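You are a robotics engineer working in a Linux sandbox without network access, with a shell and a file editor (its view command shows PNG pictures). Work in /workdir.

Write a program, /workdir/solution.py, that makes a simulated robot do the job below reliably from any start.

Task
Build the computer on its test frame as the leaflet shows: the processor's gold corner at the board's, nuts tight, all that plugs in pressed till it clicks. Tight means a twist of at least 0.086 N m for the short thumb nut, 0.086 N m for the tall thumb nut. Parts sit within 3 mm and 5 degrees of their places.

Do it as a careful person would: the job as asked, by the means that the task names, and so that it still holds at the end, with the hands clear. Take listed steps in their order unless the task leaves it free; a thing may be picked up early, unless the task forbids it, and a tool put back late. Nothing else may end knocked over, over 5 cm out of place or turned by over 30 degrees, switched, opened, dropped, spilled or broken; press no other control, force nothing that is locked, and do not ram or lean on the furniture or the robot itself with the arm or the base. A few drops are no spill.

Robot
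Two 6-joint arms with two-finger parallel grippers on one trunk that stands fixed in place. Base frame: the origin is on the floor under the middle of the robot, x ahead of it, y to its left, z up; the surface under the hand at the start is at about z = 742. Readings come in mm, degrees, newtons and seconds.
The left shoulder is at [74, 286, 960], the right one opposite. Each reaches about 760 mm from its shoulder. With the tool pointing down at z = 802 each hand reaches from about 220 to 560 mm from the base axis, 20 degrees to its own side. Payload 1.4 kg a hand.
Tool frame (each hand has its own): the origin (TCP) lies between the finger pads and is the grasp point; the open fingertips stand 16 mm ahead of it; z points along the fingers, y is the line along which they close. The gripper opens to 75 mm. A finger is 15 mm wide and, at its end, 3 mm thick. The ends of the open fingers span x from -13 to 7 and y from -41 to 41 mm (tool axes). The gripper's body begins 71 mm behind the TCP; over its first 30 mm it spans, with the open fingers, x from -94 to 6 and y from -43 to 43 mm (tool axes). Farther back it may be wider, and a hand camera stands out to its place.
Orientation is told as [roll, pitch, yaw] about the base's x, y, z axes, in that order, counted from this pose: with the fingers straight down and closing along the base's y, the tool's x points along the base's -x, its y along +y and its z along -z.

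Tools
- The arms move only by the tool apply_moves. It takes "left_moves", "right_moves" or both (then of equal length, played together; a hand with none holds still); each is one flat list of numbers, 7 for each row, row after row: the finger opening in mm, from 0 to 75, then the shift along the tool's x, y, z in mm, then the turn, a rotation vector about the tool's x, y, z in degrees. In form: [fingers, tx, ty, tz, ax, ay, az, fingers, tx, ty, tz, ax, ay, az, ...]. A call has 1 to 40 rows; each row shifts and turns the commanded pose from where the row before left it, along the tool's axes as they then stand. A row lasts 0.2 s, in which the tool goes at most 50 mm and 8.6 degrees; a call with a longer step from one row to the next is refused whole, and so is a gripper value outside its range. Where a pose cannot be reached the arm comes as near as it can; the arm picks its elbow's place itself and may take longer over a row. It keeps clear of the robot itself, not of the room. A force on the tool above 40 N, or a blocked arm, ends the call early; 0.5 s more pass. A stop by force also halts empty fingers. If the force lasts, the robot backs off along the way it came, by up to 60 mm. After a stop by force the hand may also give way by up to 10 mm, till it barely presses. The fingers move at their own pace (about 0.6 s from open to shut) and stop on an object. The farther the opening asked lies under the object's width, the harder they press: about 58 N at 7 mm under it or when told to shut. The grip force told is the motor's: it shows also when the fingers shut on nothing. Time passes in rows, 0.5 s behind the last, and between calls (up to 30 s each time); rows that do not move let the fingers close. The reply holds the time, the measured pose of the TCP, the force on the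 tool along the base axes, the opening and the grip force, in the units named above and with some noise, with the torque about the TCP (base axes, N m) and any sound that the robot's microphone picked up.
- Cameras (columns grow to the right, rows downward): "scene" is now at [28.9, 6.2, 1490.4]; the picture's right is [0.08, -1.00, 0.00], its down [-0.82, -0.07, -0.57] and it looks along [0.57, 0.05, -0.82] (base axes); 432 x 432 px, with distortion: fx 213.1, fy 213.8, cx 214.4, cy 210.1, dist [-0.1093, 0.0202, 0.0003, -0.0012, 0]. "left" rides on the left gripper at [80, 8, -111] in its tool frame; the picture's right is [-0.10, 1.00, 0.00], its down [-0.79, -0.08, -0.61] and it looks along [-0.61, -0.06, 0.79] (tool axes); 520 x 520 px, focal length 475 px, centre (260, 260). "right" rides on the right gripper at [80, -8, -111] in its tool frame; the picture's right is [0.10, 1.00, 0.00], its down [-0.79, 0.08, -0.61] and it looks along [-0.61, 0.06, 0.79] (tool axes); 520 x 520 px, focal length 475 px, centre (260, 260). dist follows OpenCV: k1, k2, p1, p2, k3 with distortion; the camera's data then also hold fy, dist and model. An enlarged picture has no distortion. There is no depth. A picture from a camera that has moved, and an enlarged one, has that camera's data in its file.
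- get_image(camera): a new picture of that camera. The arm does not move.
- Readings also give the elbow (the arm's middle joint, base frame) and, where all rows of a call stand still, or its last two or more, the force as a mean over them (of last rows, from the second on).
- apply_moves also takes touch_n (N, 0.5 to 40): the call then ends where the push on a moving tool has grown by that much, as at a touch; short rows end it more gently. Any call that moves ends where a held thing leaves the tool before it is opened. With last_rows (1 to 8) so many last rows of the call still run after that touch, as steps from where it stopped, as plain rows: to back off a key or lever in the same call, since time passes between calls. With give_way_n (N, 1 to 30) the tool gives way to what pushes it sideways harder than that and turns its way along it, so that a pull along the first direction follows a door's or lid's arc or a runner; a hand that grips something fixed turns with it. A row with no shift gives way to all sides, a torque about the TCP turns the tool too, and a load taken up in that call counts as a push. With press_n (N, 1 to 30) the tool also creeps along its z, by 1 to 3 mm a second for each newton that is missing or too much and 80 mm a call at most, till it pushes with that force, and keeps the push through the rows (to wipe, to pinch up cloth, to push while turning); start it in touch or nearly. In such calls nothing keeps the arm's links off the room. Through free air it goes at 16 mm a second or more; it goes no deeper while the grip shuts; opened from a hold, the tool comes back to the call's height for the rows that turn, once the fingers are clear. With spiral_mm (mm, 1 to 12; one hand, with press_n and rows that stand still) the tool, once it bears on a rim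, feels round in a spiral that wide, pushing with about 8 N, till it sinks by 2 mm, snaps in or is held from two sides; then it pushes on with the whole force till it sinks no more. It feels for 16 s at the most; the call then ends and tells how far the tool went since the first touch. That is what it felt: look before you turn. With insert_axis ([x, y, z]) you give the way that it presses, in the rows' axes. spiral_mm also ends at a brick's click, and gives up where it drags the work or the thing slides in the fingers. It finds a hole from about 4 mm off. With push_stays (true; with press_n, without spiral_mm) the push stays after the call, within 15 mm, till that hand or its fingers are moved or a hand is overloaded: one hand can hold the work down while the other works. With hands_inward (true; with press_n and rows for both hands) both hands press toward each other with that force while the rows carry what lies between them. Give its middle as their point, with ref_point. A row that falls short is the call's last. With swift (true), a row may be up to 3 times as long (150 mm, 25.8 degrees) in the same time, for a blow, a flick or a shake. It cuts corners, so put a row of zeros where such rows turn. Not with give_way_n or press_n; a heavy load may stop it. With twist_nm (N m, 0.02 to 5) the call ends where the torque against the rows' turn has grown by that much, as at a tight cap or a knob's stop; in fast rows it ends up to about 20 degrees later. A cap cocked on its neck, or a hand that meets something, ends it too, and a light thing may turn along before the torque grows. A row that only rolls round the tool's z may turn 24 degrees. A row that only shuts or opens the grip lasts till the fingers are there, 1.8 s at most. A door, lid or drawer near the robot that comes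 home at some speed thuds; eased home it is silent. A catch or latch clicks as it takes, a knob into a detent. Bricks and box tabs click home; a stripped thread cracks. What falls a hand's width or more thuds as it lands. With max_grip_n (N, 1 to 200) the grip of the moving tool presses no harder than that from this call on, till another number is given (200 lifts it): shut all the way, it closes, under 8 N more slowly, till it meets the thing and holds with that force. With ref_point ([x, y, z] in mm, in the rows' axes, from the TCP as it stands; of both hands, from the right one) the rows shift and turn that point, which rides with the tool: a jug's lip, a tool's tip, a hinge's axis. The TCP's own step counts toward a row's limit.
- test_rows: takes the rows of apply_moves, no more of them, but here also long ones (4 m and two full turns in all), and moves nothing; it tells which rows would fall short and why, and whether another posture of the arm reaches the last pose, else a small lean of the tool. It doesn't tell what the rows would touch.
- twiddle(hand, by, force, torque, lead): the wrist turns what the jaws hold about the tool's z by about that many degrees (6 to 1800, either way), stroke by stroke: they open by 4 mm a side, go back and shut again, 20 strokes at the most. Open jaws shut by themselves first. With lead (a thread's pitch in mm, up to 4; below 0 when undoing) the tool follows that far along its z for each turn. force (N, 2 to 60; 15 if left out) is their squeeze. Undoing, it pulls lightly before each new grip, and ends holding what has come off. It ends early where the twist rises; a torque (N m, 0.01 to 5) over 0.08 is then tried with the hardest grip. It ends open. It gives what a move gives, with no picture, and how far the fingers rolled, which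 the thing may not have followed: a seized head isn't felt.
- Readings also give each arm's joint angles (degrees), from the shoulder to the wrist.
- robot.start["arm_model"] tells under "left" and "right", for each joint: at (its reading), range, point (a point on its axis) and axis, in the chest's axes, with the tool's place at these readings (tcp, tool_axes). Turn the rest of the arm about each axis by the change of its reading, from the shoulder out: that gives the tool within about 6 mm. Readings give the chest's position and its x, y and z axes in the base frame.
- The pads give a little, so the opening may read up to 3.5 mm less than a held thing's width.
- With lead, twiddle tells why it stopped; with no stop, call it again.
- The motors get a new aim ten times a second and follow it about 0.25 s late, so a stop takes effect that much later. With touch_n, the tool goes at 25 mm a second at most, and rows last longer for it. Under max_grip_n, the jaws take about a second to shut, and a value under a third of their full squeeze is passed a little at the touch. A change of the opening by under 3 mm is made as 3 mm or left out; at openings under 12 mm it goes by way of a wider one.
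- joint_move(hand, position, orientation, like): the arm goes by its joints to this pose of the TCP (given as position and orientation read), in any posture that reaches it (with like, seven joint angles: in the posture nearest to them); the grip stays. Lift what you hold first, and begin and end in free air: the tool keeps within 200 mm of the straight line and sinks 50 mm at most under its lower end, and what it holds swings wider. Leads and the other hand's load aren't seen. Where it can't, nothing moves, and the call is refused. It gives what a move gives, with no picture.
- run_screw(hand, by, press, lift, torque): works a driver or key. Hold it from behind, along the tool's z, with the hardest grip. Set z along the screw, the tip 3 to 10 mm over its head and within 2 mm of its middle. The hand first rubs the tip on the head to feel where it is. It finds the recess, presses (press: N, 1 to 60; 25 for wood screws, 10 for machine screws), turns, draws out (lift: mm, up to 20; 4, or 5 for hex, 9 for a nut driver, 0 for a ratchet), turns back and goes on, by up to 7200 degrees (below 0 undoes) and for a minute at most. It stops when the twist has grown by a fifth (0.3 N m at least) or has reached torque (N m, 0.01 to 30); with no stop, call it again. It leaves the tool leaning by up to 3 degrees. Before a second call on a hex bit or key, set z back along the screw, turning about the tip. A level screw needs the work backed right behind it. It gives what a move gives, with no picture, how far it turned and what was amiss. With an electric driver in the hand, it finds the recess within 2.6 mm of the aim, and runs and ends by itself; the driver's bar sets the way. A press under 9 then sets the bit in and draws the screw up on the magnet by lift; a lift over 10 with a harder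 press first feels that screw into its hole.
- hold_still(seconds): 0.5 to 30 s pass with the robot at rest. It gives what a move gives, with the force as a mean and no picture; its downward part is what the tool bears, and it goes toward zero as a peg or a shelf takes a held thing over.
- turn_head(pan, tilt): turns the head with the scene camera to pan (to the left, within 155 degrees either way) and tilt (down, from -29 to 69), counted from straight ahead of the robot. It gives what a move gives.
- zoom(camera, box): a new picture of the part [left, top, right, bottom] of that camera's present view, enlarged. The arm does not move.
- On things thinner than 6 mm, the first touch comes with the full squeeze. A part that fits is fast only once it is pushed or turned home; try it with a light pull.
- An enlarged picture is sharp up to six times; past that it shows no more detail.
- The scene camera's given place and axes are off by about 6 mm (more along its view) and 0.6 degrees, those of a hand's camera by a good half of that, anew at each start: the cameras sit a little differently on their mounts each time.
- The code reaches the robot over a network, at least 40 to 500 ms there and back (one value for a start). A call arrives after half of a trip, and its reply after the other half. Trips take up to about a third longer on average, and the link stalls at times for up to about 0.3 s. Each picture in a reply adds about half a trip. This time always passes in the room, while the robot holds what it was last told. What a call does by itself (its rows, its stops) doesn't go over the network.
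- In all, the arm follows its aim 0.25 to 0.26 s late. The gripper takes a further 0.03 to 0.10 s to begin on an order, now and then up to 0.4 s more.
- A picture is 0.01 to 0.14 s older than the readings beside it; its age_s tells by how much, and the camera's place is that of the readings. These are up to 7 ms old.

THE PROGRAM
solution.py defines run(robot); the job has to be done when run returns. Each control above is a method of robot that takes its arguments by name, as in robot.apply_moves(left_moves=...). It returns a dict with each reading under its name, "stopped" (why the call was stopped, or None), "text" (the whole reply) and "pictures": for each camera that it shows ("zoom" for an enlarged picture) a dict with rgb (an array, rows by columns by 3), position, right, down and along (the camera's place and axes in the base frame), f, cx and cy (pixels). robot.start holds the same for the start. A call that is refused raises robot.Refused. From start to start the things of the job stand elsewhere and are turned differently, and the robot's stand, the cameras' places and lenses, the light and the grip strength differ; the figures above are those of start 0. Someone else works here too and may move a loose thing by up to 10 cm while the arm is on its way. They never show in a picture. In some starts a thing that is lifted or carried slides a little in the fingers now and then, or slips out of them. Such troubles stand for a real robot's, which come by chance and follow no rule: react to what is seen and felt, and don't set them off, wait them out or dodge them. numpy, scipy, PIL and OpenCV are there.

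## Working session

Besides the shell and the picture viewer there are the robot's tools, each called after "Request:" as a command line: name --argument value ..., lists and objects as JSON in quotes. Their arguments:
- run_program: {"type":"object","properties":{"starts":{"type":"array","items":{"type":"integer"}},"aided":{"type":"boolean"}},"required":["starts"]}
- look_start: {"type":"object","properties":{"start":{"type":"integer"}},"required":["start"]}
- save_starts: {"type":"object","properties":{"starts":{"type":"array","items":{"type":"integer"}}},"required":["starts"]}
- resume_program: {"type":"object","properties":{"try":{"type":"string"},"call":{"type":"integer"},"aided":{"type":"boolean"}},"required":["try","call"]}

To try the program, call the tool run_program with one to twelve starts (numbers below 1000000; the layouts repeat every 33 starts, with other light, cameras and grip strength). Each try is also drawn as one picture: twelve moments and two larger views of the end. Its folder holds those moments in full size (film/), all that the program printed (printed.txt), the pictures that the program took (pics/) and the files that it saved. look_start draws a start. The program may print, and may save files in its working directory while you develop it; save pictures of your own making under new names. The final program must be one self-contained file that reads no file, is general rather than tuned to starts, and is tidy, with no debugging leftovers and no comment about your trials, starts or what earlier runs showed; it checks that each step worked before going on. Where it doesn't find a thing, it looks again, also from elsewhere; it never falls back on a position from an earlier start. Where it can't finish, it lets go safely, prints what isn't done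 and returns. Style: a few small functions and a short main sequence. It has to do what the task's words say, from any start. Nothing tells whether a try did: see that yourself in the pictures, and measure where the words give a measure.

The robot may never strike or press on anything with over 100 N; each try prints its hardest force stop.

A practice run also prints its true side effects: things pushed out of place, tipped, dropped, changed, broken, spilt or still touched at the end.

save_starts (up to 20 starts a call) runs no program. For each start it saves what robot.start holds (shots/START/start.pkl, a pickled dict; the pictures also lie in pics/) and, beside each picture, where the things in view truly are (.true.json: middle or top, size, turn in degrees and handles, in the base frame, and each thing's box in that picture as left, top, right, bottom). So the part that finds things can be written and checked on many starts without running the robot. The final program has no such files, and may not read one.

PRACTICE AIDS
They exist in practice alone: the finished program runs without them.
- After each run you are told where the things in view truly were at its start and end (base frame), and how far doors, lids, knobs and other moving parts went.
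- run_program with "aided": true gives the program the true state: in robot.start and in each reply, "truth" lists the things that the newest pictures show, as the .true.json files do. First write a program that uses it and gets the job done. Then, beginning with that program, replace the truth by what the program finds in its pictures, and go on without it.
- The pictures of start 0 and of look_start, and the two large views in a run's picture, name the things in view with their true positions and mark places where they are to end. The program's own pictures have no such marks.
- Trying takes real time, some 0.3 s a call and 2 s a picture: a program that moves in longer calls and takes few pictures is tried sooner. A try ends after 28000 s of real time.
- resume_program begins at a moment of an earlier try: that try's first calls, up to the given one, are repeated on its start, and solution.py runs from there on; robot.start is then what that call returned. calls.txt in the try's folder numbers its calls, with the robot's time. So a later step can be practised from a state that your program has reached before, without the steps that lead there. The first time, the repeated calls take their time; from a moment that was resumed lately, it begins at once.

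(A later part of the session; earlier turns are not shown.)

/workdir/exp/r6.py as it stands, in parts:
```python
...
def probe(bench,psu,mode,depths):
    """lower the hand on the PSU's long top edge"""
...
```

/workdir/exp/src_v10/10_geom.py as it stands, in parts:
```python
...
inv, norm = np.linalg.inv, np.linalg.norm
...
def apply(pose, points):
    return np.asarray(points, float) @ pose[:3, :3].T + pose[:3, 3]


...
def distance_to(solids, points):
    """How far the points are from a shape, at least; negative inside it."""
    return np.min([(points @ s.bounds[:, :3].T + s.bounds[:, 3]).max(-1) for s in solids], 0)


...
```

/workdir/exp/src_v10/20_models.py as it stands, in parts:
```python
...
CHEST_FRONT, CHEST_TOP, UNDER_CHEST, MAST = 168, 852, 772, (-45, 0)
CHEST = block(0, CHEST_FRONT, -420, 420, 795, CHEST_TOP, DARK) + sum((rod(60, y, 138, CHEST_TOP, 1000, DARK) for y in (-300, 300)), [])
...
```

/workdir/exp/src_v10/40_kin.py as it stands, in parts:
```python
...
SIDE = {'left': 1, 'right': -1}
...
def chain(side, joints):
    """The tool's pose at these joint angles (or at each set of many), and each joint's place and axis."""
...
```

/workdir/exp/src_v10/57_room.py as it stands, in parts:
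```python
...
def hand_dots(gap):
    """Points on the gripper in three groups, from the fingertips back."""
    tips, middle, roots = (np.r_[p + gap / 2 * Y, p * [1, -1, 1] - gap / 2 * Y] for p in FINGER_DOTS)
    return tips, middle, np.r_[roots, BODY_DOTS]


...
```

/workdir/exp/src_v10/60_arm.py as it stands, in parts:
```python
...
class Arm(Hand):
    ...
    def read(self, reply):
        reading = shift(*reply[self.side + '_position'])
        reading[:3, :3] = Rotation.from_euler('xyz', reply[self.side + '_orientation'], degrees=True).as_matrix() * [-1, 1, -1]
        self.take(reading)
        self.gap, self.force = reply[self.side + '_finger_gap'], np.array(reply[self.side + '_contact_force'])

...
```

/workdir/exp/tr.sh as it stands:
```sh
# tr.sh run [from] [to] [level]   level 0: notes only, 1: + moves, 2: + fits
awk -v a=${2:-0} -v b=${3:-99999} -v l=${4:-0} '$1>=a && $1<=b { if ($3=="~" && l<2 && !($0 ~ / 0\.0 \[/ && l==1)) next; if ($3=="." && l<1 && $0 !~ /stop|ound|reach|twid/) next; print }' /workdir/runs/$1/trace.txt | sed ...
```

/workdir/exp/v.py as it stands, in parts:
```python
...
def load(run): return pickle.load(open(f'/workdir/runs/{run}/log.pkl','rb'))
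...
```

Request:
run_program --starts '[0,1,2,3]' --aided true

```text
start 0: the program ran to its end; ended at 90 s after 703 calls; force stops 0; side effects: none; picture: runs/033_start0/film.png
truly, at the start (base frame, mm): test frame middle [434.0, 8.0, 758.0], turned -88.0 degrees; main board middle [531.0, 303.0, 779.0], turned -87.0 degrees; processor middle [304.0, 235.0, 758.0], turned 3.0 degrees; finned cooler middle [246.0, 104.0, 759.0], turned -43.0 degrees; power supply middle [370.0, -347.0, 788.0], turned -89.0 degrees; tall thumb nut middle [427.0, 414.0, 752.0], turned 89.0 degrees; memory module middle [434.0, -189.0, 766.0], turned -91.0 degrees; solid state drive middle [579.0, -192.0, 798.0], turned -91.0 degrees; aerial middle [592.0, -298.0, 802.0], turned -91.0 degrees; tall thumb nut middle [386.0, 284.0, 754.0], turned -167.0 degrees; memory module middle [433.0, -231.0, 766.0], turned -91.0 degrees; solid state drive middle [578.0, -237.0, 798.0], turned -91.0 degrees; aerial middle [591.0, -353.0, 802.0], turned -91.0 degrees; graphics card middle [432.0, -278.0, 782.0], turned -91.0 degrees; cooler fan middle [298.0, -266.0, 755.0], turned -143.0 degrees; beeper middle [614.0, 121.0, 748.0], turned -38.0 degrees
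truly, at the end (base frame, mm): test frame middle [434.0, 8.0, 758.0], turned -88.0 degrees; main board middle [531.0, 303.0, 779.0], turned -87.0 degrees; processor middle [304.0, 235.0, 758.0], turned 3.0 degrees; finned cooler middle [246.0, 104.0, 759.0], turned -43.0 degrees; power supply middle [370.0, -347.0, 788.0], turned -89.0 degrees; tall thumb nut middle [427.0, 414.0, 752.0], turned 89.0 degrees; memory module middle [434.0, -189.0, 766.0], turned -91.0 degrees; solid state drive middle [579.0, -192.0, 798.0], turned -91.0 degrees; aerial middle [592.0, -298.0, 802.0], turned -91.0 degrees; tall thumb nut middle [386.0, 284.0, 754.0], turned -167.0 degrees; memory module middle [433.0, -231.0, 766.0], turned -91.0 degrees; solid state drive middle [578.0, -237.0, 798.0], turned -91.0 degrees; aerial middle [591.0, -353.0, 802.0], turned -91.0 degrees; graphics card middle [432.0, -278.0, 782.0], turned -91.0 degrees; cooler fan middle [298.0, -266.0, 755.0], turned -143.0 degrees; beeper middle [614.0, 121.0, 748.0], turned -38.0 degrees
left hand would fall short: row 39, 40 (row 39: the arm would meet the robot's body; short by 4.0 mm and 0.0 degrees; no clear posture reaches the last pose from here; it does with the tool turned by [2.0, 15.0, -1.0] degrees about the base axes)
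right hand would fall short: row 7, 8, 9, 10, 11, 12, 13, 14, 15, 16, 17, 18, 19, 20, 21, 22, 23, 24, 25, 26, 27, 28, 29, 30, 31, 32, 33, 34, 35, 36, 37, 38, 39, 40 (row 7: the arm would meet the robot's body; short by 26.0 mm and 3.0 degrees; no clear posture reaches the last pose from here)
every row is in reach
700 148.65000000223517

start 1: the program ran to its end; ended at 300 s after 703 calls; force stops 0; side effects: none; picture: runs/033_start1/film.png
truly, at the start (base frame, mm): test frame middle [458.0, -1.0, 758.0], turned 3.0 degrees; main board middle [510.0, 252.0, 779.0], turned -90.0 degrees; processor middle [280.0, 197.0, 758.0], turned 0.0 degrees; finned cooler middle [271.0, -232.0, 765.0], turned -63.0 degrees; power supply middle [468.0, -351.0, 788.0], turned -82.0 degrees; tall thumb nut middle [391.0, 364.0, 752.0], turned 154.0 degrees; memory module middle [432.0, -193.0, 766.0], turned -82.0 degrees; solid state drive middle [576.0, -174.0, 798.0], turned -82.0 degrees; aerial middle [604.0, -276.0, 802.0], turned -82.0 degrees; tall thumb nut middle [360.0, 242.0, 754.0], turned -149.0 degrees; memory module middle [437.0, -235.0, 766.0], turned -82.0 degrees; solid state drive middle [582.0, -219.0, 798.0], turned -82.0 degrees; aerial middle [612.0, -331.0, 802.0], turned -82.0 degrees; graphics card middle [444.0, -282.0, 782.0], turned -82.0 degrees; cooler fan middle [284.0, -365.0, 755.0], turned -108.0 degrees; boot stick middle [388.0, 197.0, 773.0], turned -90.0 degrees
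truly, at the end (base frame, mm): test frame middle [458.0, -1.0, 758.0], turned 3.0 degrees; main board middle [510.0, 252.0, 779.0], turned -90.0 degrees; processor middle [280.0, 197.0, 758.0], turned 0.0 degrees; finned cooler middle [271.0, -232.0, 765.0], turned -63.0 degrees; power supply middle [468.0, -351.0, 788.0], turned -82.0 degrees; tall thumb nut middle [391.0, 364.0, 752.0], turned 154.0 degrees; memory module middle [432.0, -193.0, 766.0], turned -82.0 degrees; solid state drive middle [576.0, -174.0, 798.0], turned -82.0 degrees; aerial middle [604.0, -276.0, 802.0], turned -82.0 degrees; tall thumb nut middle [360.0, 242.0, 754.0], turned -149.0 degrees; memory module middle [437.0, -235.0, 766.0], turned -82.0 degrees; solid state drive middle [582.0, -219.0, 798.0], turned -82.0 degrees; aerial middle [612.0, -331.0, 802.0], turned -82.0 degrees; graphics card middle [444.0, -282.0, 782.0], turned -82.0 degrees; cooler fan middle [284.0, -365.0, 755.0], turned -108.0 degrees; boot stick middle [388.0, 197.0, 773.0], turned -90.0 degrees
left hand would fall short: row 31, 32, 33, 34, 35, 36, 37, 38, 39, 40 (row 31: the arm would meet the robot's body; short by 5.0 mm and 0.0 degrees; no clear posture reaches the last pose from here; it does with the tool turned by [-13.0, 5.0, 6.0] degrees about the base axes)
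every row is in reach
every row is in reach
700 271.9399999976158

start 2: the program ran to its end; ended at 188 s after 703 calls; force stops 0; side effects: none; picture: runs/033_start2/film.png
truly, at the start (base frame, mm): test frame middle [429.0, 19.0, 758.0], turned 83.0 degrees; main board middle [428.0, 312.0, 779.0], turned -91.0 degrees; processor middle [197.0, 261.0, 758.0], turned -1.0 degrees; finned cooler middle [207.0, -175.0, 765.0], turned -46.0 degrees; power supply middle [390.0, -354.0, 788.0], turned -90.0 degrees; short thumb nut middle [223.0, 408.0, 756.0], turned -171.0 degrees; tall thumb nut middle [304.0, 390.0, 769.0], turned -91.0 degrees; memory module middle [375.0, -192.0, 766.0], turned -90.0 degrees; solid state drive middle [520.0, -193.0, 798.0], turned -90.0 degrees; aerial middle [535.0, -298.0, 802.0], turned -90.0 degrees; tall thumb nut middle [305.0, 309.0, 755.0], turned -177.0 degrees; memory module middle [375.0, -234.0, 766.0], turned -90.0 degrees; solid state drive middle [520.0, -238.0, 798.0], turned -90.0 degrees; aerial middle [535.0, -353.0, 802.0], turned -90.0 degrees; graphics card middle [375.0, -281.0, 782.0], turned -90.0 degrees; cooler fan middle [188.0, -359.0, 754.0], turned -103.0 degrees
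truly, at the end (base frame, mm): test frame middle [429.0, 19.0, 758.0], turned 83.0 degrees; main board middle [428.0, 312.0, 779.0], turned -91.0 degrees; processor middle [197.0, 261.0, 758.0], turned -1.0 degrees; finned cooler middle [207.0, -175.0, 765.0], turned -46.0 degrees; power supply middle [390.0, -354.0, 788.0], turned -90.0 degrees; short thumb nut middle [223.0, 408.0, 756.0], turned -171.0 degrees; tall thumb nut middle [304.0, 390.0, 769.0], turned -91.0 degrees; memory module middle [375.0, -192.0, 766.0], turned -90.0 degrees; solid state drive middle [520.0, -193.0, 798.0], turned -90.0 degrees; aerial middle [535.0, -298.0, 802.0], turned -90.0 degrees; tall thumb nut middle [305.0, 309.0, 755.0], turned -177.0 degrees; memory module middle [375.0, -234.0, 766.0], turned -90.0 degrees; solid state drive middle [520.0, -238.0, 798.0], turned -90.0 degrees; aerial middle [535.0, -353.0, 802.0], turned -90.0 degrees; graphics card middle [375.0, -281.0, 782.0], turned -90.0 degrees; cooler fan middle [188.0, -359.0, 754.0], turned -103.0 degrees
every row is in reach
every row is in reach
left hand would fall short: row 29, 30, 31, 32, 33, 34, 35, 36, 37, 38, 39, 40 (row 29: the arm would meet the robot's body; short by 4.0 mm and 0.0 degrees; no clear posture reaches the last pose from here)
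700 209.23000000044703

start 3: the program ran to its end; ended at 63 s after 703 calls; force stops 0; side effects: none; picture: runs/033_start3/film.png
truly, at the start (base frame, mm): test frame middle [549.0, -93.0, 758.0], turned -86.0 degrees; main board middle [569.0, 205.0, 779.0], turned -95.0 degrees; processor middle [335.0, 171.0, 758.0], turned -5.0 degrees; finned cooler middle [305.0, -438.0, 765.0], turned 37.0 degrees; power supply middle [490.0, -454.0, 788.0], turned -90.0 degrees; short thumb nut middle [267.0, 270.0, 750.0], turned 123.0 degrees; tall thumb nut middle [362.0, 288.0, 755.0], turned -106.0 degrees; memory module middle [475.0, -292.0, 766.0], turned -90.0 degrees; solid state drive middle [620.0, -293.0, 798.0], turned -90.0 degrees; aerial middle [635.0, -398.0, 802.0], turned -90.0 degrees; short thumb nut middle [273.0, 151.0, 750.0], turned -135.0 degrees; tall thumb nut middle [401.0, 194.0, 755.0], turned 92.0 degrees; memory module middle [475.0, -334.0, 766.0], turned -90.0 degrees; solid state drive middle [620.0, -338.0, 798.0], turned -90.0 degrees; graphics card middle [475.0, -381.0, 782.0], turned -90.0 degrees; cooler fan middle [340.0, -113.0, 749.0], turned -163.0 degrees
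truly, at the end (base frame, mm): test frame middle [549.0, -93.0, 758.0], turned -86.0 degrees; main board middle [569.0, 205.0, 779.0], turned -95.0 degrees; processor middle [335.0, 171.0, 758.0], turned -5.0 degrees; finned cooler middle [305.0, -438.0, 765.0], turned 37.0 degrees; power supply middle [490.0, -454.0, 788.0], turned -90.0 degrees; short thumb nut middle [267.0, 270.0, 750.0], turned 123.0 degrees; tall thumb nut middle [362.0, 288.0, 755.0], turned -106.0 degrees; memory module middle [475.0, -292.0, 766.0], turned -90.0 degrees; solid state drive middle [620.0, -293.0, 798.0], turned -90.0 degrees; aerial middle [635.0, -398.0, 802.0], turned -90.0 degrees; short thumb nut middle [273.0, 151.0, 750.0], turned -135.0 degrees; tall thumb nut middle [401.0, 194.0, 755.0], turned 92.0 degrees; memory module middle [475.0, -334.0, 766.0], turned -90.0 degrees; solid state drive middle [620.0, -338.0, 798.0], turned -90.0 degrees; aerial middle [635.0, -453.0, 802.0], turned -90.0 degrees; graphics card middle [475.0, -381.0, 782.0], turned -90.0 degrees
left hand would fall short: row 34, 35, 36, 37, 38, 39, 40 (row 34: the arm would meet the robot's body; short by 6.0 mm and 0.0 degrees; no clear posture reaches the last pose from here)
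right hand would fall short: row 28, 29, 30, 31, 32, 33, 34, 35, 36, 37, 38, 39, 40 (row 28: the arm would meet the robot's body; short by 3.0 mm and 0.0 degrees; no clear posture reaches the last pose from here)
left hand would fall short: row 39, 40 (row 39: the arm would meet the robot's body; short by 4.0 mm and 0.0 degrees; no clear posture reaches the last pose from here; it does with the tool turned by [-13.0, 2.0, -6.0] degrees about the base axes)
700 133.0
```

```bash
cd /workdir; cat > exp/pb.py <<'E'
import glob,pickle,re,numpy as np,collections
exec(''.join(open(f).read() for f in sorted(glob.glob('/workdir/src/[0-9]*.py'))))
np.set_printoptions(precision=1,suppress=True,linewidth=200)
D=[x for f in glob.glob('/workdir/runs/033_start*/probe.pkl') for x in pickle.load(open(f,'rb'))]
why=collections.Counter(); B=[]; F=[]
for side,op,aims,text in D:
    m=re.search(r'\(row (\d+): ([^;]*); short by ([\d.]+) mm',text)
    why[m[2] if m else text[:30]]+=1
    if not m: F.append((side,op,aims[-1]))
    elif 'body' in m[2] and int(m[1])>10:
        k=int(m[1])-1; f=1-float(m[3])/4.2
        B.append((side,op,aims[k-1]+f*(aims[k]-aims[k-1]),aims[k]-aims[k-1]))
E
cat > /tmp/a.py <<'E'
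exec(open('/workdir/exp/pb.py').read())
print(why,len(B),len(F))
rows=[]
for side,op,q,d in B:
    pose,places,axes=chain(side,q); s=SIDE[side]
    pts=np.concatenate(hand_dots(op)); w=apply(pose,pts)
    dc=distance_to(CHEST[:1],w); dr=distance_to(CHEST[1:],w)
    motor=places[4]+75*s*axes[4]
    rows.append((dc.min(),*pts[dc.argmin()],dr.min(),*pts[dr.argmin()],distance_to(CHEST[:1],motor[None])[0],distance_to(CHEST[1:],motor[None])[0],norm(w[:,:2]-MAST,axis=1).min(),*pose[:3,3]*[1,s,1],*q))
R=np.array(rows); m=np.minimum(R[:,0],R[:,4])
print(np.histogram(m,[-99,-20,-15,-10,-5,0,5,10,15,20,30,50,200]))
print(R[m>5][:45])
E
python /tmp/a.py
```

```text
Counter({"the arm would meet the robot's body": 1736, 'every row is in reach': 1063, 'the arm would meet the other arm': 1}) 1609 1063
(array([ 39,  27,  59, 177, 350, 298, 327, 211,  85,  35,   1,   0]), array([-99, -20, -15, -10,  -5,   0,   5,  10,  15,  20,  30,  50, 200]))
[[   6.5  -82.   -42.5  -48.   113.1    7.   -23.    16.3  114.1  287.6  226.9  241.9  196.8  838.7   51.5   29.2  117.7   65.6  104.   -61.9]
 [  10.2   -7.   -23.    16.3  121.   -97.   -47.   -59.   197.7  221.2  239.4  206.5 -143.5  867.4   61.7   28.3  104.2   14.8   50.7  -44.6]
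 [   5.4  -99.    48.   -70.   170.   -79.     0.  -200.    90.   181.4  216.9  271.1   45.6  845.4   66.7   42.1   89.7   68.3  112.6  -46.3]
 [   9.1  -80.    20.1  -47.   135.8    7.    13.    16.3  132.9  314.6  206.4  216.   134.8  811.1   51.1   31.9  112.1   63.9   81.7  -73.5]
 [  10.6  -25.7  -26.4   -8.1   47.9   11.   -50.   -70.   114.9  207.9  400.   211.5  355.8  868.2  -56.1    3.5  140.4   55.3   67.2   48.1]
 [   6.2   96.    22.   -97.   163.1   96.    22.  -128.   186.1  217.6  156.3  217.1  -50.8  834.5   67.2   14.8  127.7    3.3   97.6   17.3]
 [  19.2    7.   -13.    16.3   57.7  -96.   -50.  -100.   214.2   66.2  105.   177.2  -96.4  892.6   83.8   29.8   89.9   46.3  120.5   16.6]
 [  12.   -25.7  -16.4   -8.1   52.9   -2.4  -50.   -73.8  135.9  193.2  423.2  209.5  388.2  866.8  -64.4   -4.4  144.3   50.6   68.8   62.7]
 [   9.4  -70.   -47.   -47.    60.5  -53.2  -50.  -100.   143.3  183.4  287.1  230.3  222.1  784.6    5.4    2.9  155.1   24.7   54.4  -99.1]
 [  10.5    8.   -46.   -59.   111.9  -96.   -50.  -100.   127.   227.3  205.3  225.7   75.   811.8   39.3    4.3  148.    14.7   80.5  106.6]
 [  20.6    7.   -13.    16.3   55.9   11.   -50.   -70.   169.7  225.   316.2  207.3  291.6  863.3   20.5    5.5  133.8   60.2   94.8  -43.1]
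 [   9.2    7.   -23.    16.3   91.5    7.   -23.    16.3  157.4  301.7  463.4  203.5  411.3  835.   -48.    37.2  110.9   70.1   78.4   -1.8]
 [  10.3  -97.    47.   -59.    50.5  -42.5   50.   -96.2  134.2  177.8  327.4  234.1  356.1  826.4    9.6   -6.8  153.6   35.   104.6  -85.1]
 [   8.2   -7.   -40.5   16.3    8.4    8.   -63.5  -59.   150.4  184.9  212.6  176.8  257.9  877.9   48.8   -7.8  142.3   60.2  101.7  -37.7]
 [  10.5    8.   -46.   -59.    60.6   96.   -22.   -97.    84.   280.9  222.8  237.   188.5  825.7   56.6   24.4  126.2   48.2  118.6  -10. ]
 [  13.3    7.    23.2   10.    24.7   96.    22.   -97.   155.7  214.6  362.2  205.3  359.1  871.2  -42.8   -2.4  137.4   55.    78.    28.7]
 [  18.1    7.    13.2   10.    56.1  -42.5   50.   -70.   195.6  181.3  195.1  199.9  195.7  875.9   32.7  -18.   142.6   55.4  100.8   89.9]
 [  13.3   -9.   -23.2   10.    36.3   11.   -50.  -100.   206.   160.9  362.6  205.1  385.9  874.9  -33.   -26.3  148.    49.3  101.8   72.7]
 [  22.5    7.    12.3    5.2   93.8   11.    50.   -70.   182.1  248.6  478.7  194.2  456.3  823.8  -71.3   16.3  132.1   51.4   48.7  -83.1]
 [   6.1   -4.8  -47.2  -16.5   71.6   96.   -22.  -128.   186.9  250.5  190.5  223.8   78.   845.5   62.    -0.9  139.5   19.7   97.8  -24.3]
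 [  11.     7.   -23.    16.3  142.1  -97.    47.   -59.   219.2  178.7  132.   186.6  -25.2  884.1   72.9   12.   113.5   40.5   85.4  -62.1]
 [  19.4  -15.8   50.   -70.   109.2   11.    50.  -100.   140.4  244.2  482.4  225.8  458.   785.7  -56.6   12.5  141.7   26.6   86.9   75.1]
 [  17.5    7.    23.    16.3    5.4  -42.5   50.   -96.2  215.6  111.3  348.5  187.7  376.5  892.6  -45.9  -41.1  151.6   61.    62.7 -105. ]
 [  21.2  -70.   -47.   -59.   111.7  -82.6  -50.   -96.2  146.8  241.7  485.4  178.1  502.8  788.   -59.4   10.4  140.8   31.3   75.8  -99.3]
 [   7.2   11.    50.   -70.    13.1   96.    22.   -97.   162.9  225.4  294.3  203.1  210.3  779.    24.3   13.1  144.4   27.7   76.2  -23.2]
 [  17.1    7.    16.3   -4.5   56.5  -96.    50.  -100.   219.2   91.8  175.2  203.4 -196.9  868.1   75.2   39.7   79.3   30.4   97.4   12.3]
 [   6.     7.    23.    16.3   70.2    7.    42.5  -48.   201.1  240.1  414.   199.8  397.   852.4   -4.3   17.4  131.8   57.3  111.8  -36.7]
 [   8.8  -96.   -50.  -100.   113.4   96.   -22.   -97.    96.8  277.2  222.4  228.1  144.5  774.2   57.6   36.3  118.    45.9  102.7  -30.8]
 [  19.5  -13.2   16.4   -4.9   67.4   11.    50.  -100.   191.6  197.8  401.9  206.3  433.8  862.2  -38.3  -14.3  143.7   43.   108.5   67. ]
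 [   7.1  -58.   -28.5  -38.   184.9  -53.2  -50.  -100.   135.9  208.   168.1  241.3   38.4  834.3   69.5   18.3  121.7   39.7  102.3  -91.3]
 [  17.2  -29.   -17.8  -11.7   69.7   11.   -50.   -70.   149.7  220.2  407.6  207.4  400.1  843.6  -35.4   -1.5  138.6   50.7  103.    74.1]
 [   9.9    7.    37.5   10.    41.4    9.    65.5  -70.   183.1  169.9  384.2  192.7  438.9  874.   -22.7  -19.4  148.5   45.3  131.3   81.5]
 [   7.4  -22.3   26.3   -4.5  146.3  -29.1   50.   -96.2  175.2  225.   143.5  205.5   55.1  862.2   73.8    3.2  132.2   37.3   99.8  -86.4]
 [   7.5    7.    13.    16.3   34.1   11.    50.  -100.   175.7   27.7  127.   138.5 -147.4  876.2   90.4   43.    72.6   64.4  133.1   90. ]
 [  20.7    7.    23.    16.3   13.1  -42.5   50.   -96.2  207.4  134.9  222.2  172.7  225.9  889.6   45.   -30.7  146.7   64.1   84.3  -91.2]
 [  11.9    7.    13.    16.3   73.7   11.    50.  -100.   196.7   79.4  121.6  164.4 -111.5  883.3   76.9   44.8   63.7   74.7  106.2   64. ]
 [  10.8    7.    23.    16.3   42.9   96.    22.   -97.   161.2  260.7  293.2  205.7  236.   841.7   35.    17.9  127.6   58.1   95.5  -20.2]
 [   8.7    4.7  -12.5   16.3   32.2   96.    22.   -97.   185.   245.   227.8  186.4  155.7  877.1   45.9   -0.1  129.5   53.7   90.8   15.6]
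 [   5.7    7.    28.5  -38.   138.2   11.    50.  -100.   141.2  272.5  133.7  196.1   74.8  816.9   57.     9.7  132.8   34.2  101.5   73.7]
 [   5.4  -70.    47.   -47.    69.3    4.7   22.5   16.3  163.6  256.5  421.8  212.7  368.2  788.9  -33.1   28.6  127.6   56.2   95.9   82.8]
 [  21.8    7.    36.4  -32.7   62.5  -19.3   24.7 -200.   186.3  175.6  422.5  191.7  468.2  856.3  -69.   -19.2  152.8   27.6   80.9   56.8]
 [  12.9   -7.   -23.    16.3  132.5   96.   -22.   -97.   125.2  121.    97.1  190.9   44.2  890.9   84.9   28.5  104.2   64.6  126.7  -13.9]
 [   8.4  -33.8   25.7  -16.1  149.9  -96.   -50.  -100.   133.1  133.   124.3  216.6    9.6  859.3   80.    25.7  109.3   51.7  112.9  -73.3]
 [   6.5   96.    11.   -97.    58.8   96.    22.   -97.   111.3  227.2  408.6  250.   340.8  850.3  -42.7   11.2  135.8   53.9   40.5  -74.5]
 [   9.8  -97.    47.   -59.    99.5  -42.5   50.   -96.2  118.9  231.2  454.1  282.7  370.6  833.3  -52.9   16.8  142.    33.    52.1   71.3]]
```

```bash
cd /workdir; cat > /tmp/a.py <<'E'
exec(open('/workdir/exp/pb.py').read())
def PS(L):
    P=np.array([chain(x[0],x[2])[0] for x in L]); s=np.array([SIDE[x[0]] for x in L])
    M=np.tile(np.eye(4),(len(L),1,1)); M[:,1,1]=s
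    return M@P@M, np.array([x[1] for x in L])
PB,gB=PS(B); PF,gF=PS(F)
def dbox(w,lo,hi):
    d=np.maximum(lo-w,w-hi); return norm(d.clip(0),axis=-1)+d.max(-1).clip(max=0)
def dcyl(w,c,r,z0,z1):
    d=np.stack([norm(w[...,:2]-c,axis=-1)-r,np.maximum(z0-w[...,2],w[...,2]-z1)],-1); return norm(d.clip(0),axis=-1)+d.max(-1).clip(max=0)
def body(w): return dbox(w,np.array([-100,-420,795]),np.array([168,420,852]))
G=np.array([(x,y,z) for x in range(-110,111,6) for y in range(-60,61,6) for z in range(-200,25,6)],np.float32)
# only samples away from mast and shoulder rods
def far(P): 
    w=np.einsum('nij,j->ni',P[:,:3],[-44,0,-100,1.]); return (norm(w[:,:2]-MAST,axis=1)>240)&(norm(w[:,:2]-(60,300),axis=1)>190)&(abs(P[:,1,3])<330)
kB,kF=far(PB),far(PF); print(kB.sum(),kF.sum())
for gap in (None,20,75):
  b=PB[kB&((gB==gap)|(gap is None))]; f=PF[kF&((gF==gap)|(gap is None))]
  dB=np.array([body(G@p[:3,:3].T+p[:3,3]) for p in np.float32(b)],np.float32); dF=np.array([body(G@p[:3,:3].T+p[:3,3]) for p in np.float32(f)],np.float32)
  r=np.minimum(np.percentile(dB,1,axis=0)+1,dF.min(0)); left=np.ones(len(b),bool); print('gap',gap,len(b))
  for _ in range(12):
    n=(dB[left]<r+2.5).sum(0); k=n.argmax(); left&=~(dB[:,k]<r[k]+2.5); print(G[k],round(r[k],1),n[k],left.sum())
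E
python /tmp/a.py
```

```text
678 556
gap None 678
[-2. 30.  4.] 10.8 49 629
[ -2. -30.  16.] 5.6 44 585
[ 94.   0. -98.] -1.5 41 544
[-80. -48. -50.] 11.6 39 505
[  4. -42. -20.] 5.3 36 469
[  94.    6. -116.] 6.0 32 437
[-92. -60. -68.] -2.8 27 410
[-14.  42. -44.] 22.1 27 383
[ -2. -60. -56.] 2.4 26 357
[-38. -24. -44.] 32.2 22 335
[  82.   24. -110.] 8.7 22 313
[ -8. -24.  -8.] 19.5 20 293
gap 20 241
[ -2. -36.  22.] 0.0 22 219
[-20.  30. -20.] 28.9 21 198
[-80. -42. -56.] 17.8 20 178
[  4. -42. -26.] 6.4 17 161
[  94.    0. -104.] 3.3 17 144
[ -2. -54. -56.] 8.0 13 131
[-2. 30. 16.] 6.0 12 119
[-44. -42. -44.] 19.7 11 108
[  88.    6. -134.] 5.4 11 97
[  88.   24. -110.] 6.2 9 88
[94. -6. 22.] -26.7 9 79
[-92. -54. -68.] 2.3 7 72
gap 75 217
[-80. -48. -56.] 14.6 20 197
[ -2. -36.  10.] 5.0 17 180
[-8. 30.  4.] 14.7 16 164
[  70.   12. -116.] 23.0 15 149
[ 28. -54. -38.] -8.5 11 138
[-32. -30.  -2.] 10.8 10 128
[ 100.    0. -110.] 2.5 10 118
[-20.  36. -56.] 32.6 9 109
[-74. -48. -20.] -3.6 8 101
[ 10. -18.  22.] -1.3 8 93
[ 52. -60.  22.] -23.9 7 86
[-98.  30. -74.] 22.5 6 80
```

```bash
cd /workdir; cat >> exp/pb.py <<'E'
def PS(L):
    P=np.array([chain(x[0],x[2])[0] for x in L]); s=np.array([SIDE[x[0]] for x in L])
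    M=np.tile(np.eye(4),(len(L),1,1)); M[:,1,1]=s
    return M@P@M
PB=PS(B); PF=PS(F)
def dbox(w,lo,hi):
    d=np.maximum(lo-w,w-hi); return norm(d.clip(0),axis=-1)+d.max(-1).clip(max=0)
def dcyl(w,c,r,z0,z1):
    d=np.stack([norm(w[...,:2]-c,axis=-1)-r,np.maximum(z0-w[...,2],w[...,2]-z1)],-1); return norm(d.clip(0),axis=-1)+d.max(-1).clip(max=0)
E
cat > /tmp/a.py <<'E'
exec(open('/workdir/exp/pb.py').read())
pts=np.concatenate(hand_dots(75))
def W(P): return pts@P[:,:3,:3].transpose(0,2,1)+P[:,None,:3,3]
wB,wF=W(PB),W(PF)
lo,hi=np.array([-100,-420,795]),np.array([168,420,852])
dB=dbox(wB,lo,hi); rB=dcyl(wB,(60,300),69,852,1000); dF=dbox(wF,lo,hi); rF=dcyl(wF,(60,300),69,852,1000)
bins=[-99,-30,-20,-15,-10,-5,-2,0,2,5,10,15,20,30,50,200]
print(bins);print(np.histogram(np.minimum(dB.min(1),rB.min(1)),bins)[0]); print(np.histogram(np.minimum(dF.min(1),rF.min(1)),bins)[0])
R=np.array([(d.min(),*pts[d.argmin()],*w[d.argmin()],r.min(),*pts[r.argmin()],*w[r.argmin()],*x[2]) for d,r,w,x in zip(dB,rB,wB,B)])
m=np.minimum(R[:,0],R[:,7]); print(R[m>5][:50].round())
E
python /tmp/a.py
```

```text
[-99, -30, -20, -15, -10, -5, -2, 0, 2, 5, 10, 15, 20, 30, 50, 200]
[ 12  32  38  80 242 328 215 173 184 263  35   6   1   0   0]
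[  1   2  14  20  42  56  47  54  84 172 147 106 163  77  78]
[[   7.  -84.  -41.  -49.  172.  120.  858.   97.   -7.  -40.   16.  201.  215.  838.   51.   29.  118.   66.  104.  -62.]
 [   6.   96.   22.  -97.  146.   65.  858.  164.   96.   22. -128.  136.   80.  884.   67.   15.  128.    3.   98.   17.]
 [   8.    7.  -40.   16.  152. -112.  860.  217.   96.   22. -128.   94.   17.  973.   84.   30.   90.   46.  121.   17.]
 [   5.  -13.   42.    6.  171.  369.  856.   37.    9.   66.  -70.  146.  362.  935.  -64.   -4.  144.   51.   69.   63.]
 [   8.   -7.  -40.   16.  136.  255.  860.    8.    8.  -64.  -59.  114.  244.  936.   49.   -8.  142.   60.  102.  -38.]
 [   7.    7.   40.   16.  164.  214.  859.   44.   -3.   63.  -70.  142.  221.  945.   33.  -18.  143.   55.  101.   90.]
 [   6.   -5.  -47.  -16.  174.   72.  849.   73.   96.  -22. -128.  161.  200.  930.   62.   -1.  140.   20.   98.  -24.]
 [   8.    7.  -40.   16.  163.    3.  860.  202.    9.  -66.  -70.  148.   44.  939.   73.   12.  114.   40.   85.  -62.]
 [   7.   -3.   63.  -70.  174.  421.  855.   94.    9.   66.  -70.  180.  411.  856.  -57.   13.  142.   27.   87.   75.]
 [  11.  -57.  -60.  -48.  173.  429.  849.  102.  -99.  -66.  -70.  197.  402.  881.  -59.   10.  141.   31.   76.  -99.]
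 [   8.   -7.   38.   16.  139.  317.  860.    6.    8.   64.  -59.  124.  338.  937.  -61.    6.  143.   62.   73.   55.]
 [  13.    7.   41.   10.  153.  429.  862.   41.    9.   66.  -70.  145.  370.  920.  -23.  -19.  148.   45.  131.   82.]
 [   8.    7.  -40.   16.  144. -188.  860.  313.    9.   66.  -70.   85.  -82.  921.   90.   43.   73.   64.  133.   90.]
 [   7.    7.  -40.   16.  154. -147.  859.  297.    9.   66.  -70.  151.  -54.  960.   77.   45.   64.   75.  106.   64.]
 [   8.   -5.  -40.   16.  170.  120.  859.   31.   96.   22.  -97.  117.  218.  979.   46.   -0.  130.   54.   91.   16.]
 [   8.   -7.   38.   16.  104.  413.  860.   44.    7.   40.   16.  111.  401.  861.  -65.    5.  132.   63.   99.   66.]
 [  16.    7.   45.  -12.  157.  436.  851.   60.    9.   66.  -70.  127.  410.  898.  -69.  -19.  153.   28.   81.   57.]
 [   6.  -29.  -45.  -12.  169.   37.  858.  195.    9.  -66.  -70.  170.   60.  927.   80.   26.  109.   52.  113.  -73.]
 [   9.   96.   11.  -97.  145.  429.  847.   57.   96.  -22.  -97.  129.  406.  864.  -43.   11.  136.   54.   41.  -75.]
 [  49.    7.  -40.   16.  183.  297.  899.    6.   96.  -22.  -97.   93.  258. 1006.   12.  -19.  135.   70.  114.   20.]
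 [   8.   -7.   40.   16.  161.  -81.  860.  250.  -99.   66.  -70.  228.   29.  866.   53.   26.  112.   27.   53.  102.]
 [  10.  -97.   41.  -59.  141.  406.  862.   39.  -99.   66.  -70.  124.  387.  869.  -63.   -9.  154.   32.   53.   95.]
 [   7.    7.  -38.   16.  149.  395.  859.   50.  -57.  -60.  -48.  163.  358.  943.  -42.   -3.  135.   66.   75. -105.]
 [   9.   -7.  -40.   16.  149.  387.  861.   14.  -57.  -60.  -48.  142.  316.  903.   -1.  -28.  154.   53.  110.  -76.]
 [   8.  -82.  -60.  -48.  175.  -47.  856.  195.   96.  -22. -128.  235.  102.  973.   72.   20.  119.   20.  120.  -54.]
 [   6.    7.   40.   16.  167.   82.  858.   70.  -57.  -60.  -48.   89.  164.  932.   69.  -11.  137.   55.   82.  -96.]
 [   8.    5.   38.   16.  167.  381.  860.   28.  -82.   60.  -48.   83.  394.  930.  -68.   -1.  138.   64.   86.  104.]
 [   6.    7.   38.   16.  113.  405.  858.   30.    9.   66.  -70.  129.  370.  941.  -27.   -0.  140.   58.  122.   67.]
 [   6.   -7.  -38.   16.  165.   48.  858.  188.   96.  -22.  -97.  210.   92.  999.   70.   37.   88.   76.   97.  -35.]
 [   6.    7.  -54.  -33.  163.  -65.  858.  185.   96.  -22. -128.  151.   63.  894.   71.   18.  121.    6.  100.  -10.]
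 [   7.    7.  -40.   16.  163.  388.  859.   15.   -3.  -63.  -70.  123.  355.  932.  -16.  -44.  156.   48.   95.  -78.]
 [   8.    7.   40.   16.  144.  222.  860.   16.  -99.   66.  -70.  145.  304.  972.   37.  -22.  145.   63.  105.  109.]
 [   8.   -7.  -38.   16.  113.  400.  860.   42.   -7.  -40.   16.  112.  398.  861.  -37.   12.  132.   65.   98.  -69.]
 [   6.  -97.  -64.  -59.  160.  190.  858.   77.  -57.  -60.  -48.  184.  222.  870.   46.    5.  143.   42.  121.  -73.]
 [  14.    7.   60.  -48.  181.  422.  857.   97.    9.   66.  -70.  173.  421.  878.  -68.   14.  139.   33.   71.   72.]
 [   6.   -7.  -38.   16.  145.  394.  858.   51.    7.  -40.   16.  134.  394.  867.  -34.   23.  122.   70.  101.  -41.]
 [   7.  -82.  -60.  -48.  175.   -4.  846.  245.  -99.  -66.  -70.  162.    3.  870.   59.   31.  110.   29.   72. -103.]
 [   5.   -7.   38.   16.  158.  239.  857.   15.    9.   66.  -70.  141.  277.  939.  -15.   -3.  146.   55.   64.   52.]
 [   8.   -7.  -40.   16.  126. -102.  860.  302.   96.  -22. -128.  193.  -46. 1015.   85.   44.   68.   66.   98.  -54.]
 [  53.   -7.   40.   16.  184.  282.  902.    7.  -57.   60.  -48.  130.  328.  947.  -36.  -34.  146.   65.   72.   84.]
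 [   7.   -7.   40.   16.  168.  115.  859.   46.   96.   22.  -97.  125.  204.  977.   49.    4.  126.   53.   66.    2.]
 [   5.  -34.   43.  -16.  169. -107.  857.  221.  -99.  -66.  -70.  115.   15.  891.   80.   26.  108.   40.  106. -113.]
 [   6.   -7.  -38.   16.  168.  297.  858.    5.   96.  -22.  -97.   96.  365.  977.  -11.  -10.  142.   57.   86.  -35.]
 [   8.  -97.   41.  -59.  167.  422.  860.   66.  -54.   54.  -34.  174.  372.  872.  -44.   24.  129.   65.   64.   64.]
 [   7.  -29.  -45.  -12.  169.   74.  859.  137.    9.  -66.  -70.  156.  118.  915.   83.    5.  137.   27.  123.  -70.]
 [   6.    7.  -38.   16.  136.   90.  858.  112.    9.  -66.  -70.  135.  135.  937.   61.   -4.  132.   42.   69.  -64.]
 [   9.    7.  -40.   16.  111.   89.  861.  105.    9.  -66.  -70.  135.  143.  929.   59.   -6.  135.   44.   55.  -85.]
 [   9.  -82.  -60.  -48.  147.   59.  861.  178.  -99.  -66.  -70.  122.   61.  874.   73.   17.  124.   33.  111.  -96.]
 [  15.    7.   38.   16.  150.  435.  805.   23.   96.   11.  -97.  124.  366.  932.  -45.   11.  136.   43.   89.    3.]
 [   5.    7.  -54.  -33.  163. -174.  857.  270.   96.   22. -128.  109.  -36.  883.   75.   33.   99.   18.  111.   32.]]
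```

```bash
cd /workdir; grep -n -E "^ *(232|253|277|341)[ :]" runs/032_start35/calls.txt | cut -c1-400; cat exp/st.py; cat exp/show.py | head -30; ls runs/032_start35/pics | sed -n 200,210p
```

```text
232:232 578.5 s apply_moves
253:253 609.2 s apply_moves
277:277 666.5 s apply_moves
341:341 829.0 s apply_moves
# offline restore of a saved state:  b=restored(run,step)
exec(open('/workdir/exp/v.py').read())
def restored(run,step):
    st=pickle.load(open(f'/workdir/runs/{run}/state_{step}.pkl','rb'))
    class Fake: start=globals()['start'](0)
    b=Bench(Fake()); th=b.world.things; b.world.doubt=st['doubt'].copy()
    shapes={'table':TABLE,'frame':FRAME,'left tray':LEFT_TRAY,'right tray':RIGHT_TRAY,'chest':CHEST}
    for t,d in zip(th,st['things']):
        for k,v in d.items():
            if k=='has': t.solids=(t.kind.solids if isinstance(t,Part) else shapes[t.name]) if v else None
            else: setattr(t,k,th[v[1]] if isinstance(v,tuple) and v[0]=='T' else v)
    return b
def parked(b):
    for a in b.arms:
        a.joints=a.aim=a.joints_at(shift(150,520*SIDE[a.side],1000)@turn(z=40*SIDE[a.side])@OVER); a.local=a.pose_at(a.joints)
def step_of(b,i):
    kind,on,seat=STEPS[i]; return next(p for p in b.parts if p.kind is kind and not p.fitted),(b.board if on else b.frame),seat
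# show.py run cols size call[n] ...   (n = no marks)
exec(open('/workdir/exp/v.py').read())
run,cols,size=sys.argv[1],int(sys.argv[2]),int(sys.argv[3])
if os.path.exists('/tmp/m.png'): os.remove('/tmp/m.png')
def one(c):
    r=run
    if ':' in c: r,c=c.split(':')
    return shot(r,int(c.rstrip('n')),size=size,marks=not c.endswith('n'))
sheet([one(c) for c in sys.argv[4:]],cols)
1135_zoom.png
1136_zoom.json
1136_zoom.png
1137_zoom.json
1137_zoom.png
1138_zoom.json
1138_zoom.png
1139_zoom.json
1139_zoom.png
113_left.json
113_left.png
```

```bash
cd /workdir; W=230 bash exp/tr.sh 032_start35 205 345 1 | grep -v " ~ " | head -90
```

```text
205 t507  r n16 p[303.1 -89.1 794.9] F[3.3 2.1 -0.7] g29.9
206 t509  r n1 p[303.4 -90.4 794.7] F[-0.8 3.2 0] g13.9
207 t512  r n14 p[296.8 -84.8 793.9] F[-2.5 -4.1 3.5] g13.9
207 t512 stroke False False [-1.6 0.2 0.5 0.2 0.6 0.1] 13.9
208 t517  r n16 p[301.5 -88.1 793.5] F[-2 -3.2 0.7] g29.9
209 t518  r n1 p[301.9 -89.4 792.9] F[-2 -1 0.9] g15.0
210 t520  r n3 p[301.9 -90.5 792.8] F[1 0.7 0.2] g15.0
211 t524  r n13 p[296.5 -85 792.5] F[-0.6 -0.7 2.3] g15.0
211 t524 stroke True False [-1.9 0 -1 -0.3 0.4 -0.2] 15.0
212 t528  r n16 p[302 -89.2 793.3] F[-3.5 -2.2 0.1] g29.9
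213 t530  r n1 p[303.1 -90 793.5] F[0.2 -0.1 0.7] g13.9
214 t532  r n3 p[301.4 -90.3 793.7] F[1 0.2 1.5] g13.9
215 t536  r n13 p[297.4 -85.1 793.2] F[-4.7 -3.2 1.6] g14.6
215 t536 stroke True False [-1 -0.1 -0.2 -0.1 1 0.6] 14.6
216 t540  r n16 p[302.1 -89.4 794.3] F[-0.8 -0.3 -0.4] g30.6
218 t542  r n1 p[302.3 -88.8 794.5] F[-0.4 -0.5 0.1] g14.6
219 t544  r n3 p[302.3 -89.6 794.5] F[-2.7 -1 0.6] g14.6 stopped in row 2 (right hand): the torque grew by the amount asked; the commanded pose is now the measured one
220 t546  r n4 p[300.6 -90.5 793.7] F[0.7 -0.2 1.4] g15.0
220 t546 stroke True True [1.1 0.2 0.4 0.2 -0.3 1.5] 15.0
221 t548  r n6 p[302.3 -90.9 792.6] F[0.4 0.7 0] g29.9
222 t549  r n1 p[302.5 -89.6 792.2] F[-1.4 -1.6 0.6] g14.6
223 t551  r n3 p[302.3 -89.8 792.2] F[-2.4 -1.7 0] g14.6 stopped in row 2 (right hand): the torque grew by the amount asked; the commanded pose is now the measured one
224 t552  r n4 p[300.5 -90.9 792.2] F[-0.2 -0.8 -0.3] g15.0
224 t552 stroke True True [1 -0.3 -1.2 -0.4 -0.1 1.6] 15.0
225 t555  r n6 p[303.8 -89.1 792.8] F[4.1 2.6 -1.7] g29.9
226 t556  r n3 p[304.1 -89.8 833.3] F[-1.2 -0.3 -2.6] g29.9
226 t556 STEP 2 short thumb nut
226 t556 STATE 2
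227 t566  r n40 p[155.3 -521.1 1000.2] F[2.7 -3.5 2.2] g29.9
228 t567  r n2 p[155.2 -521 1000.2] F[1.8 -0.2 0.1] g29.9
229 t571  l n15 p[213.8 335.1 823] F[4 2.7 -0.7] g74.8
232 t578  l n25 p[211.8 296.9 845] F[-0.4 -0.3 0.8] g74.8 left hand out of reach, approached as far as the arm can: row 24 (row 24: the arm would meet the robot's body; short by 15.0 mm and 0.0 degrees)
232 t578 TROUBLE a pose was out of reach
233 t580  l n1 p[211.8 297 845.2] F[0.1 0.2 0.3] g74.8
234 t581  r n1 p[155 -521.1 1000.4] F[0.4 0.3 -0.2] g29.9
235 t582  l n3 p[211.7 298.5 894.9] F[1.4 -0.8 -1.7] g74.8
236 t583  joint l n0 p[211.7 298.2 894.8] F[0 -0.6 1.3] g74.8
237 t589  l n24 p[148.3 520.6 1000.6] F[0.1 -1.1 -2.4] g74.8
250 t602  l n16 p[209.9 322.6 818.7] F[-0.1 0.5 0.2] g74.8
253 t609  l n24 p[212.6 297.1 840.3] F[-1.3 1.9 1.9] g74.8 left hand out of reach, approached as far as the arm can: row 23 (row 23: the arm would meet the robot's body; short by 6.0 mm and 0.0 degrees)
253 t609 TROUBLE a pose was out of reach
254 t610  l n1 p[212.6 297.1 840.4] F[0.2 1.4 1.5] g74.8
255 t612  r n1 p[154.7 -521.1 1000.7] F[0.2 -0.6 -0.5] g29.9
256 t613  l n3 p[214.3 300.2 887.1] F[1.2 -0.4 -1.9] g74.8
257 t614  joint l n0 p[214.3 300.3 887.1] F[-0.1 -0.1 1.1] g74.8
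258 t620  l n24 p[151.5 519.9 1001] F[-0.6 -1.1 -1] g74.8
271 t635  l n24 p[208.1 348.5 813] F[0.2 0 1.9] g74.8
274 t643  l n31 p[213.7 258.5 864.5] F[1.3 -0.5 1.3] g74.8
276 t643 way [('left', (16), array([15 , 8.7, 15]), 30)] 13.76 [238 29 750]
277 t666  l n32 p[209.4 325.7 846.5] F[1.1 -1.2 0.6] g26.9 left hand out of reach, approached as far as the arm can: row 25 (row 25: the arm would meet the robot's body; short by 23.0 mm and 2.0 degrees)
277 t666 TROUBLE a pose was out of reach
278 t668  l n1 p[209.4 325.8 846.6] F[-0.2 0.1 1] g26.9
279 t669  r n1 p[154.3 -521.2 1001.1] F[-0.3 -0.4 -0.2] g29.9
280 t670  l n3 p[209.7 324.1 908.5] F[-3.9 0.1 -1.9] g26.9
281 t671  joint l n0 p[209.8 324 908.5] F[-0.2 -0.1 0.5] g26.9
282 t678  l n29 p[149.5 518.9 1000] F[0.4 -0.5 -1.6] g26.9
295 t694  l n27 p[391.5 7.3 994.4] F[-2.5 1.3 -2.1] g75.1
297 t702  l n29 p[340.9 200.2 912.1] F[1.8 0.5 -0.5] g75.1
299 t706  l n13 p[208.8 404.9 935.2] F[0.6 -0.3 0.2] g75.1
301 t713  l n21 p[151.8 517.8 994] F[-0.9 -1.9 -0.6] g75.1
302 t718  r n20 p[299.8 -99.5 949] F[-1.6 -0.2 -0.6] g75.1
304 t726  r n29 p[403.8 12 996.5] F[-0.7 -3.3 -1.5] g75.1
306 t736  r n40 p[260 -324 948.9] F[0.9 -0.4 -2.7] g75.1
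307 t738  r n3 p[256.8 -324.6 948.3] F[1 -0.6 0.9] g75.1
308 t738 way [('left', (16), array([15 , 8.6, 15]), 30)] 14.55 [454 293 756.3]
309 t761  r n14 p[152.4 -519.9 997.6] F[-0.5 1.6 -1.6] g75.1
310 t767  l n28 p[220.9 326.7 803.1] F[1.5 1.2 0.5] g27.2
313 t770  l n2 p[210.9 327.4 783.1] F[-0.8 -0.8 1.5] g27.2
315 t772  l n3 p[201.3 326.9 769.9] F[0.5 -0.1 1.2] g27.2
317 t774  l n4 p[202.1 326.8 768.7] F[0.7 -0.7 0.2] g27.2
317 t774 grasp off [0 -0.4 -2 0 -0.7 0.1]
318 t776  l n1 p[200.7 327.5 775.4] F[1 -0.4 5.6] g0.0
318 t776 TROUBLE the fingers missed the short thumb nut
319 t777  l n1 p[199.2 327.9 769.6] F[2.6 0.1 -0.4] g15.0
320 t778  r n1 p[152.5 -520.3 997.8] F[-0.8 1.5 -0.4] g75.1
321 t780  l n3 p[200.1 327.6 811.1] F[2.4 0.3 -2.4] g15.0
322 t788  l n33 p[149.2 522.5 999.6] F[-0.2 0.1 -1.9] g15.0
335 t802  l n22 p[213.7 301.1 810.6] F[-0.1 0.8 2.1] g74.5
338 t811  l n33 p[209.6 347.1 809.8] F[0.1 -0.2 1.6] g74.5
340 t811 way [('left', (10), array([14.1, 8.1, -0.9]), 30), ('right', (16), array([-5.6, -3.2, 28.9]), 112)] 13.96 [464.9 11.7 764]
341 t829  l n33 p[209 346.2 809] F[0.4 0.9 -0.2] g21.1 left hand out of reach, approached as far as the arm can: row 4 (row 4: the arm would meet the robot's body; short by 4.0 mm and 6.0 degrees)
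341 t829 TROUBLE a pose was out of reach
341 t829 FAILED 2 a pose was out of reach
342 t830  l n1 p[209 346.2 809] F[0.3 0.5 -0.3] g21.1
343 t831  r n1 p[152.2 -520.6 997.9] F[0.2 0.9 0.3] g75.1
344 t833  l n3 p[212.7 349.4 848.9] F[-2.5 -3 -1.2] g21.1
345 t834  joint l n0 p[212.9 349 848.9] F[-1 -0.5 -0.5] g21.1
```

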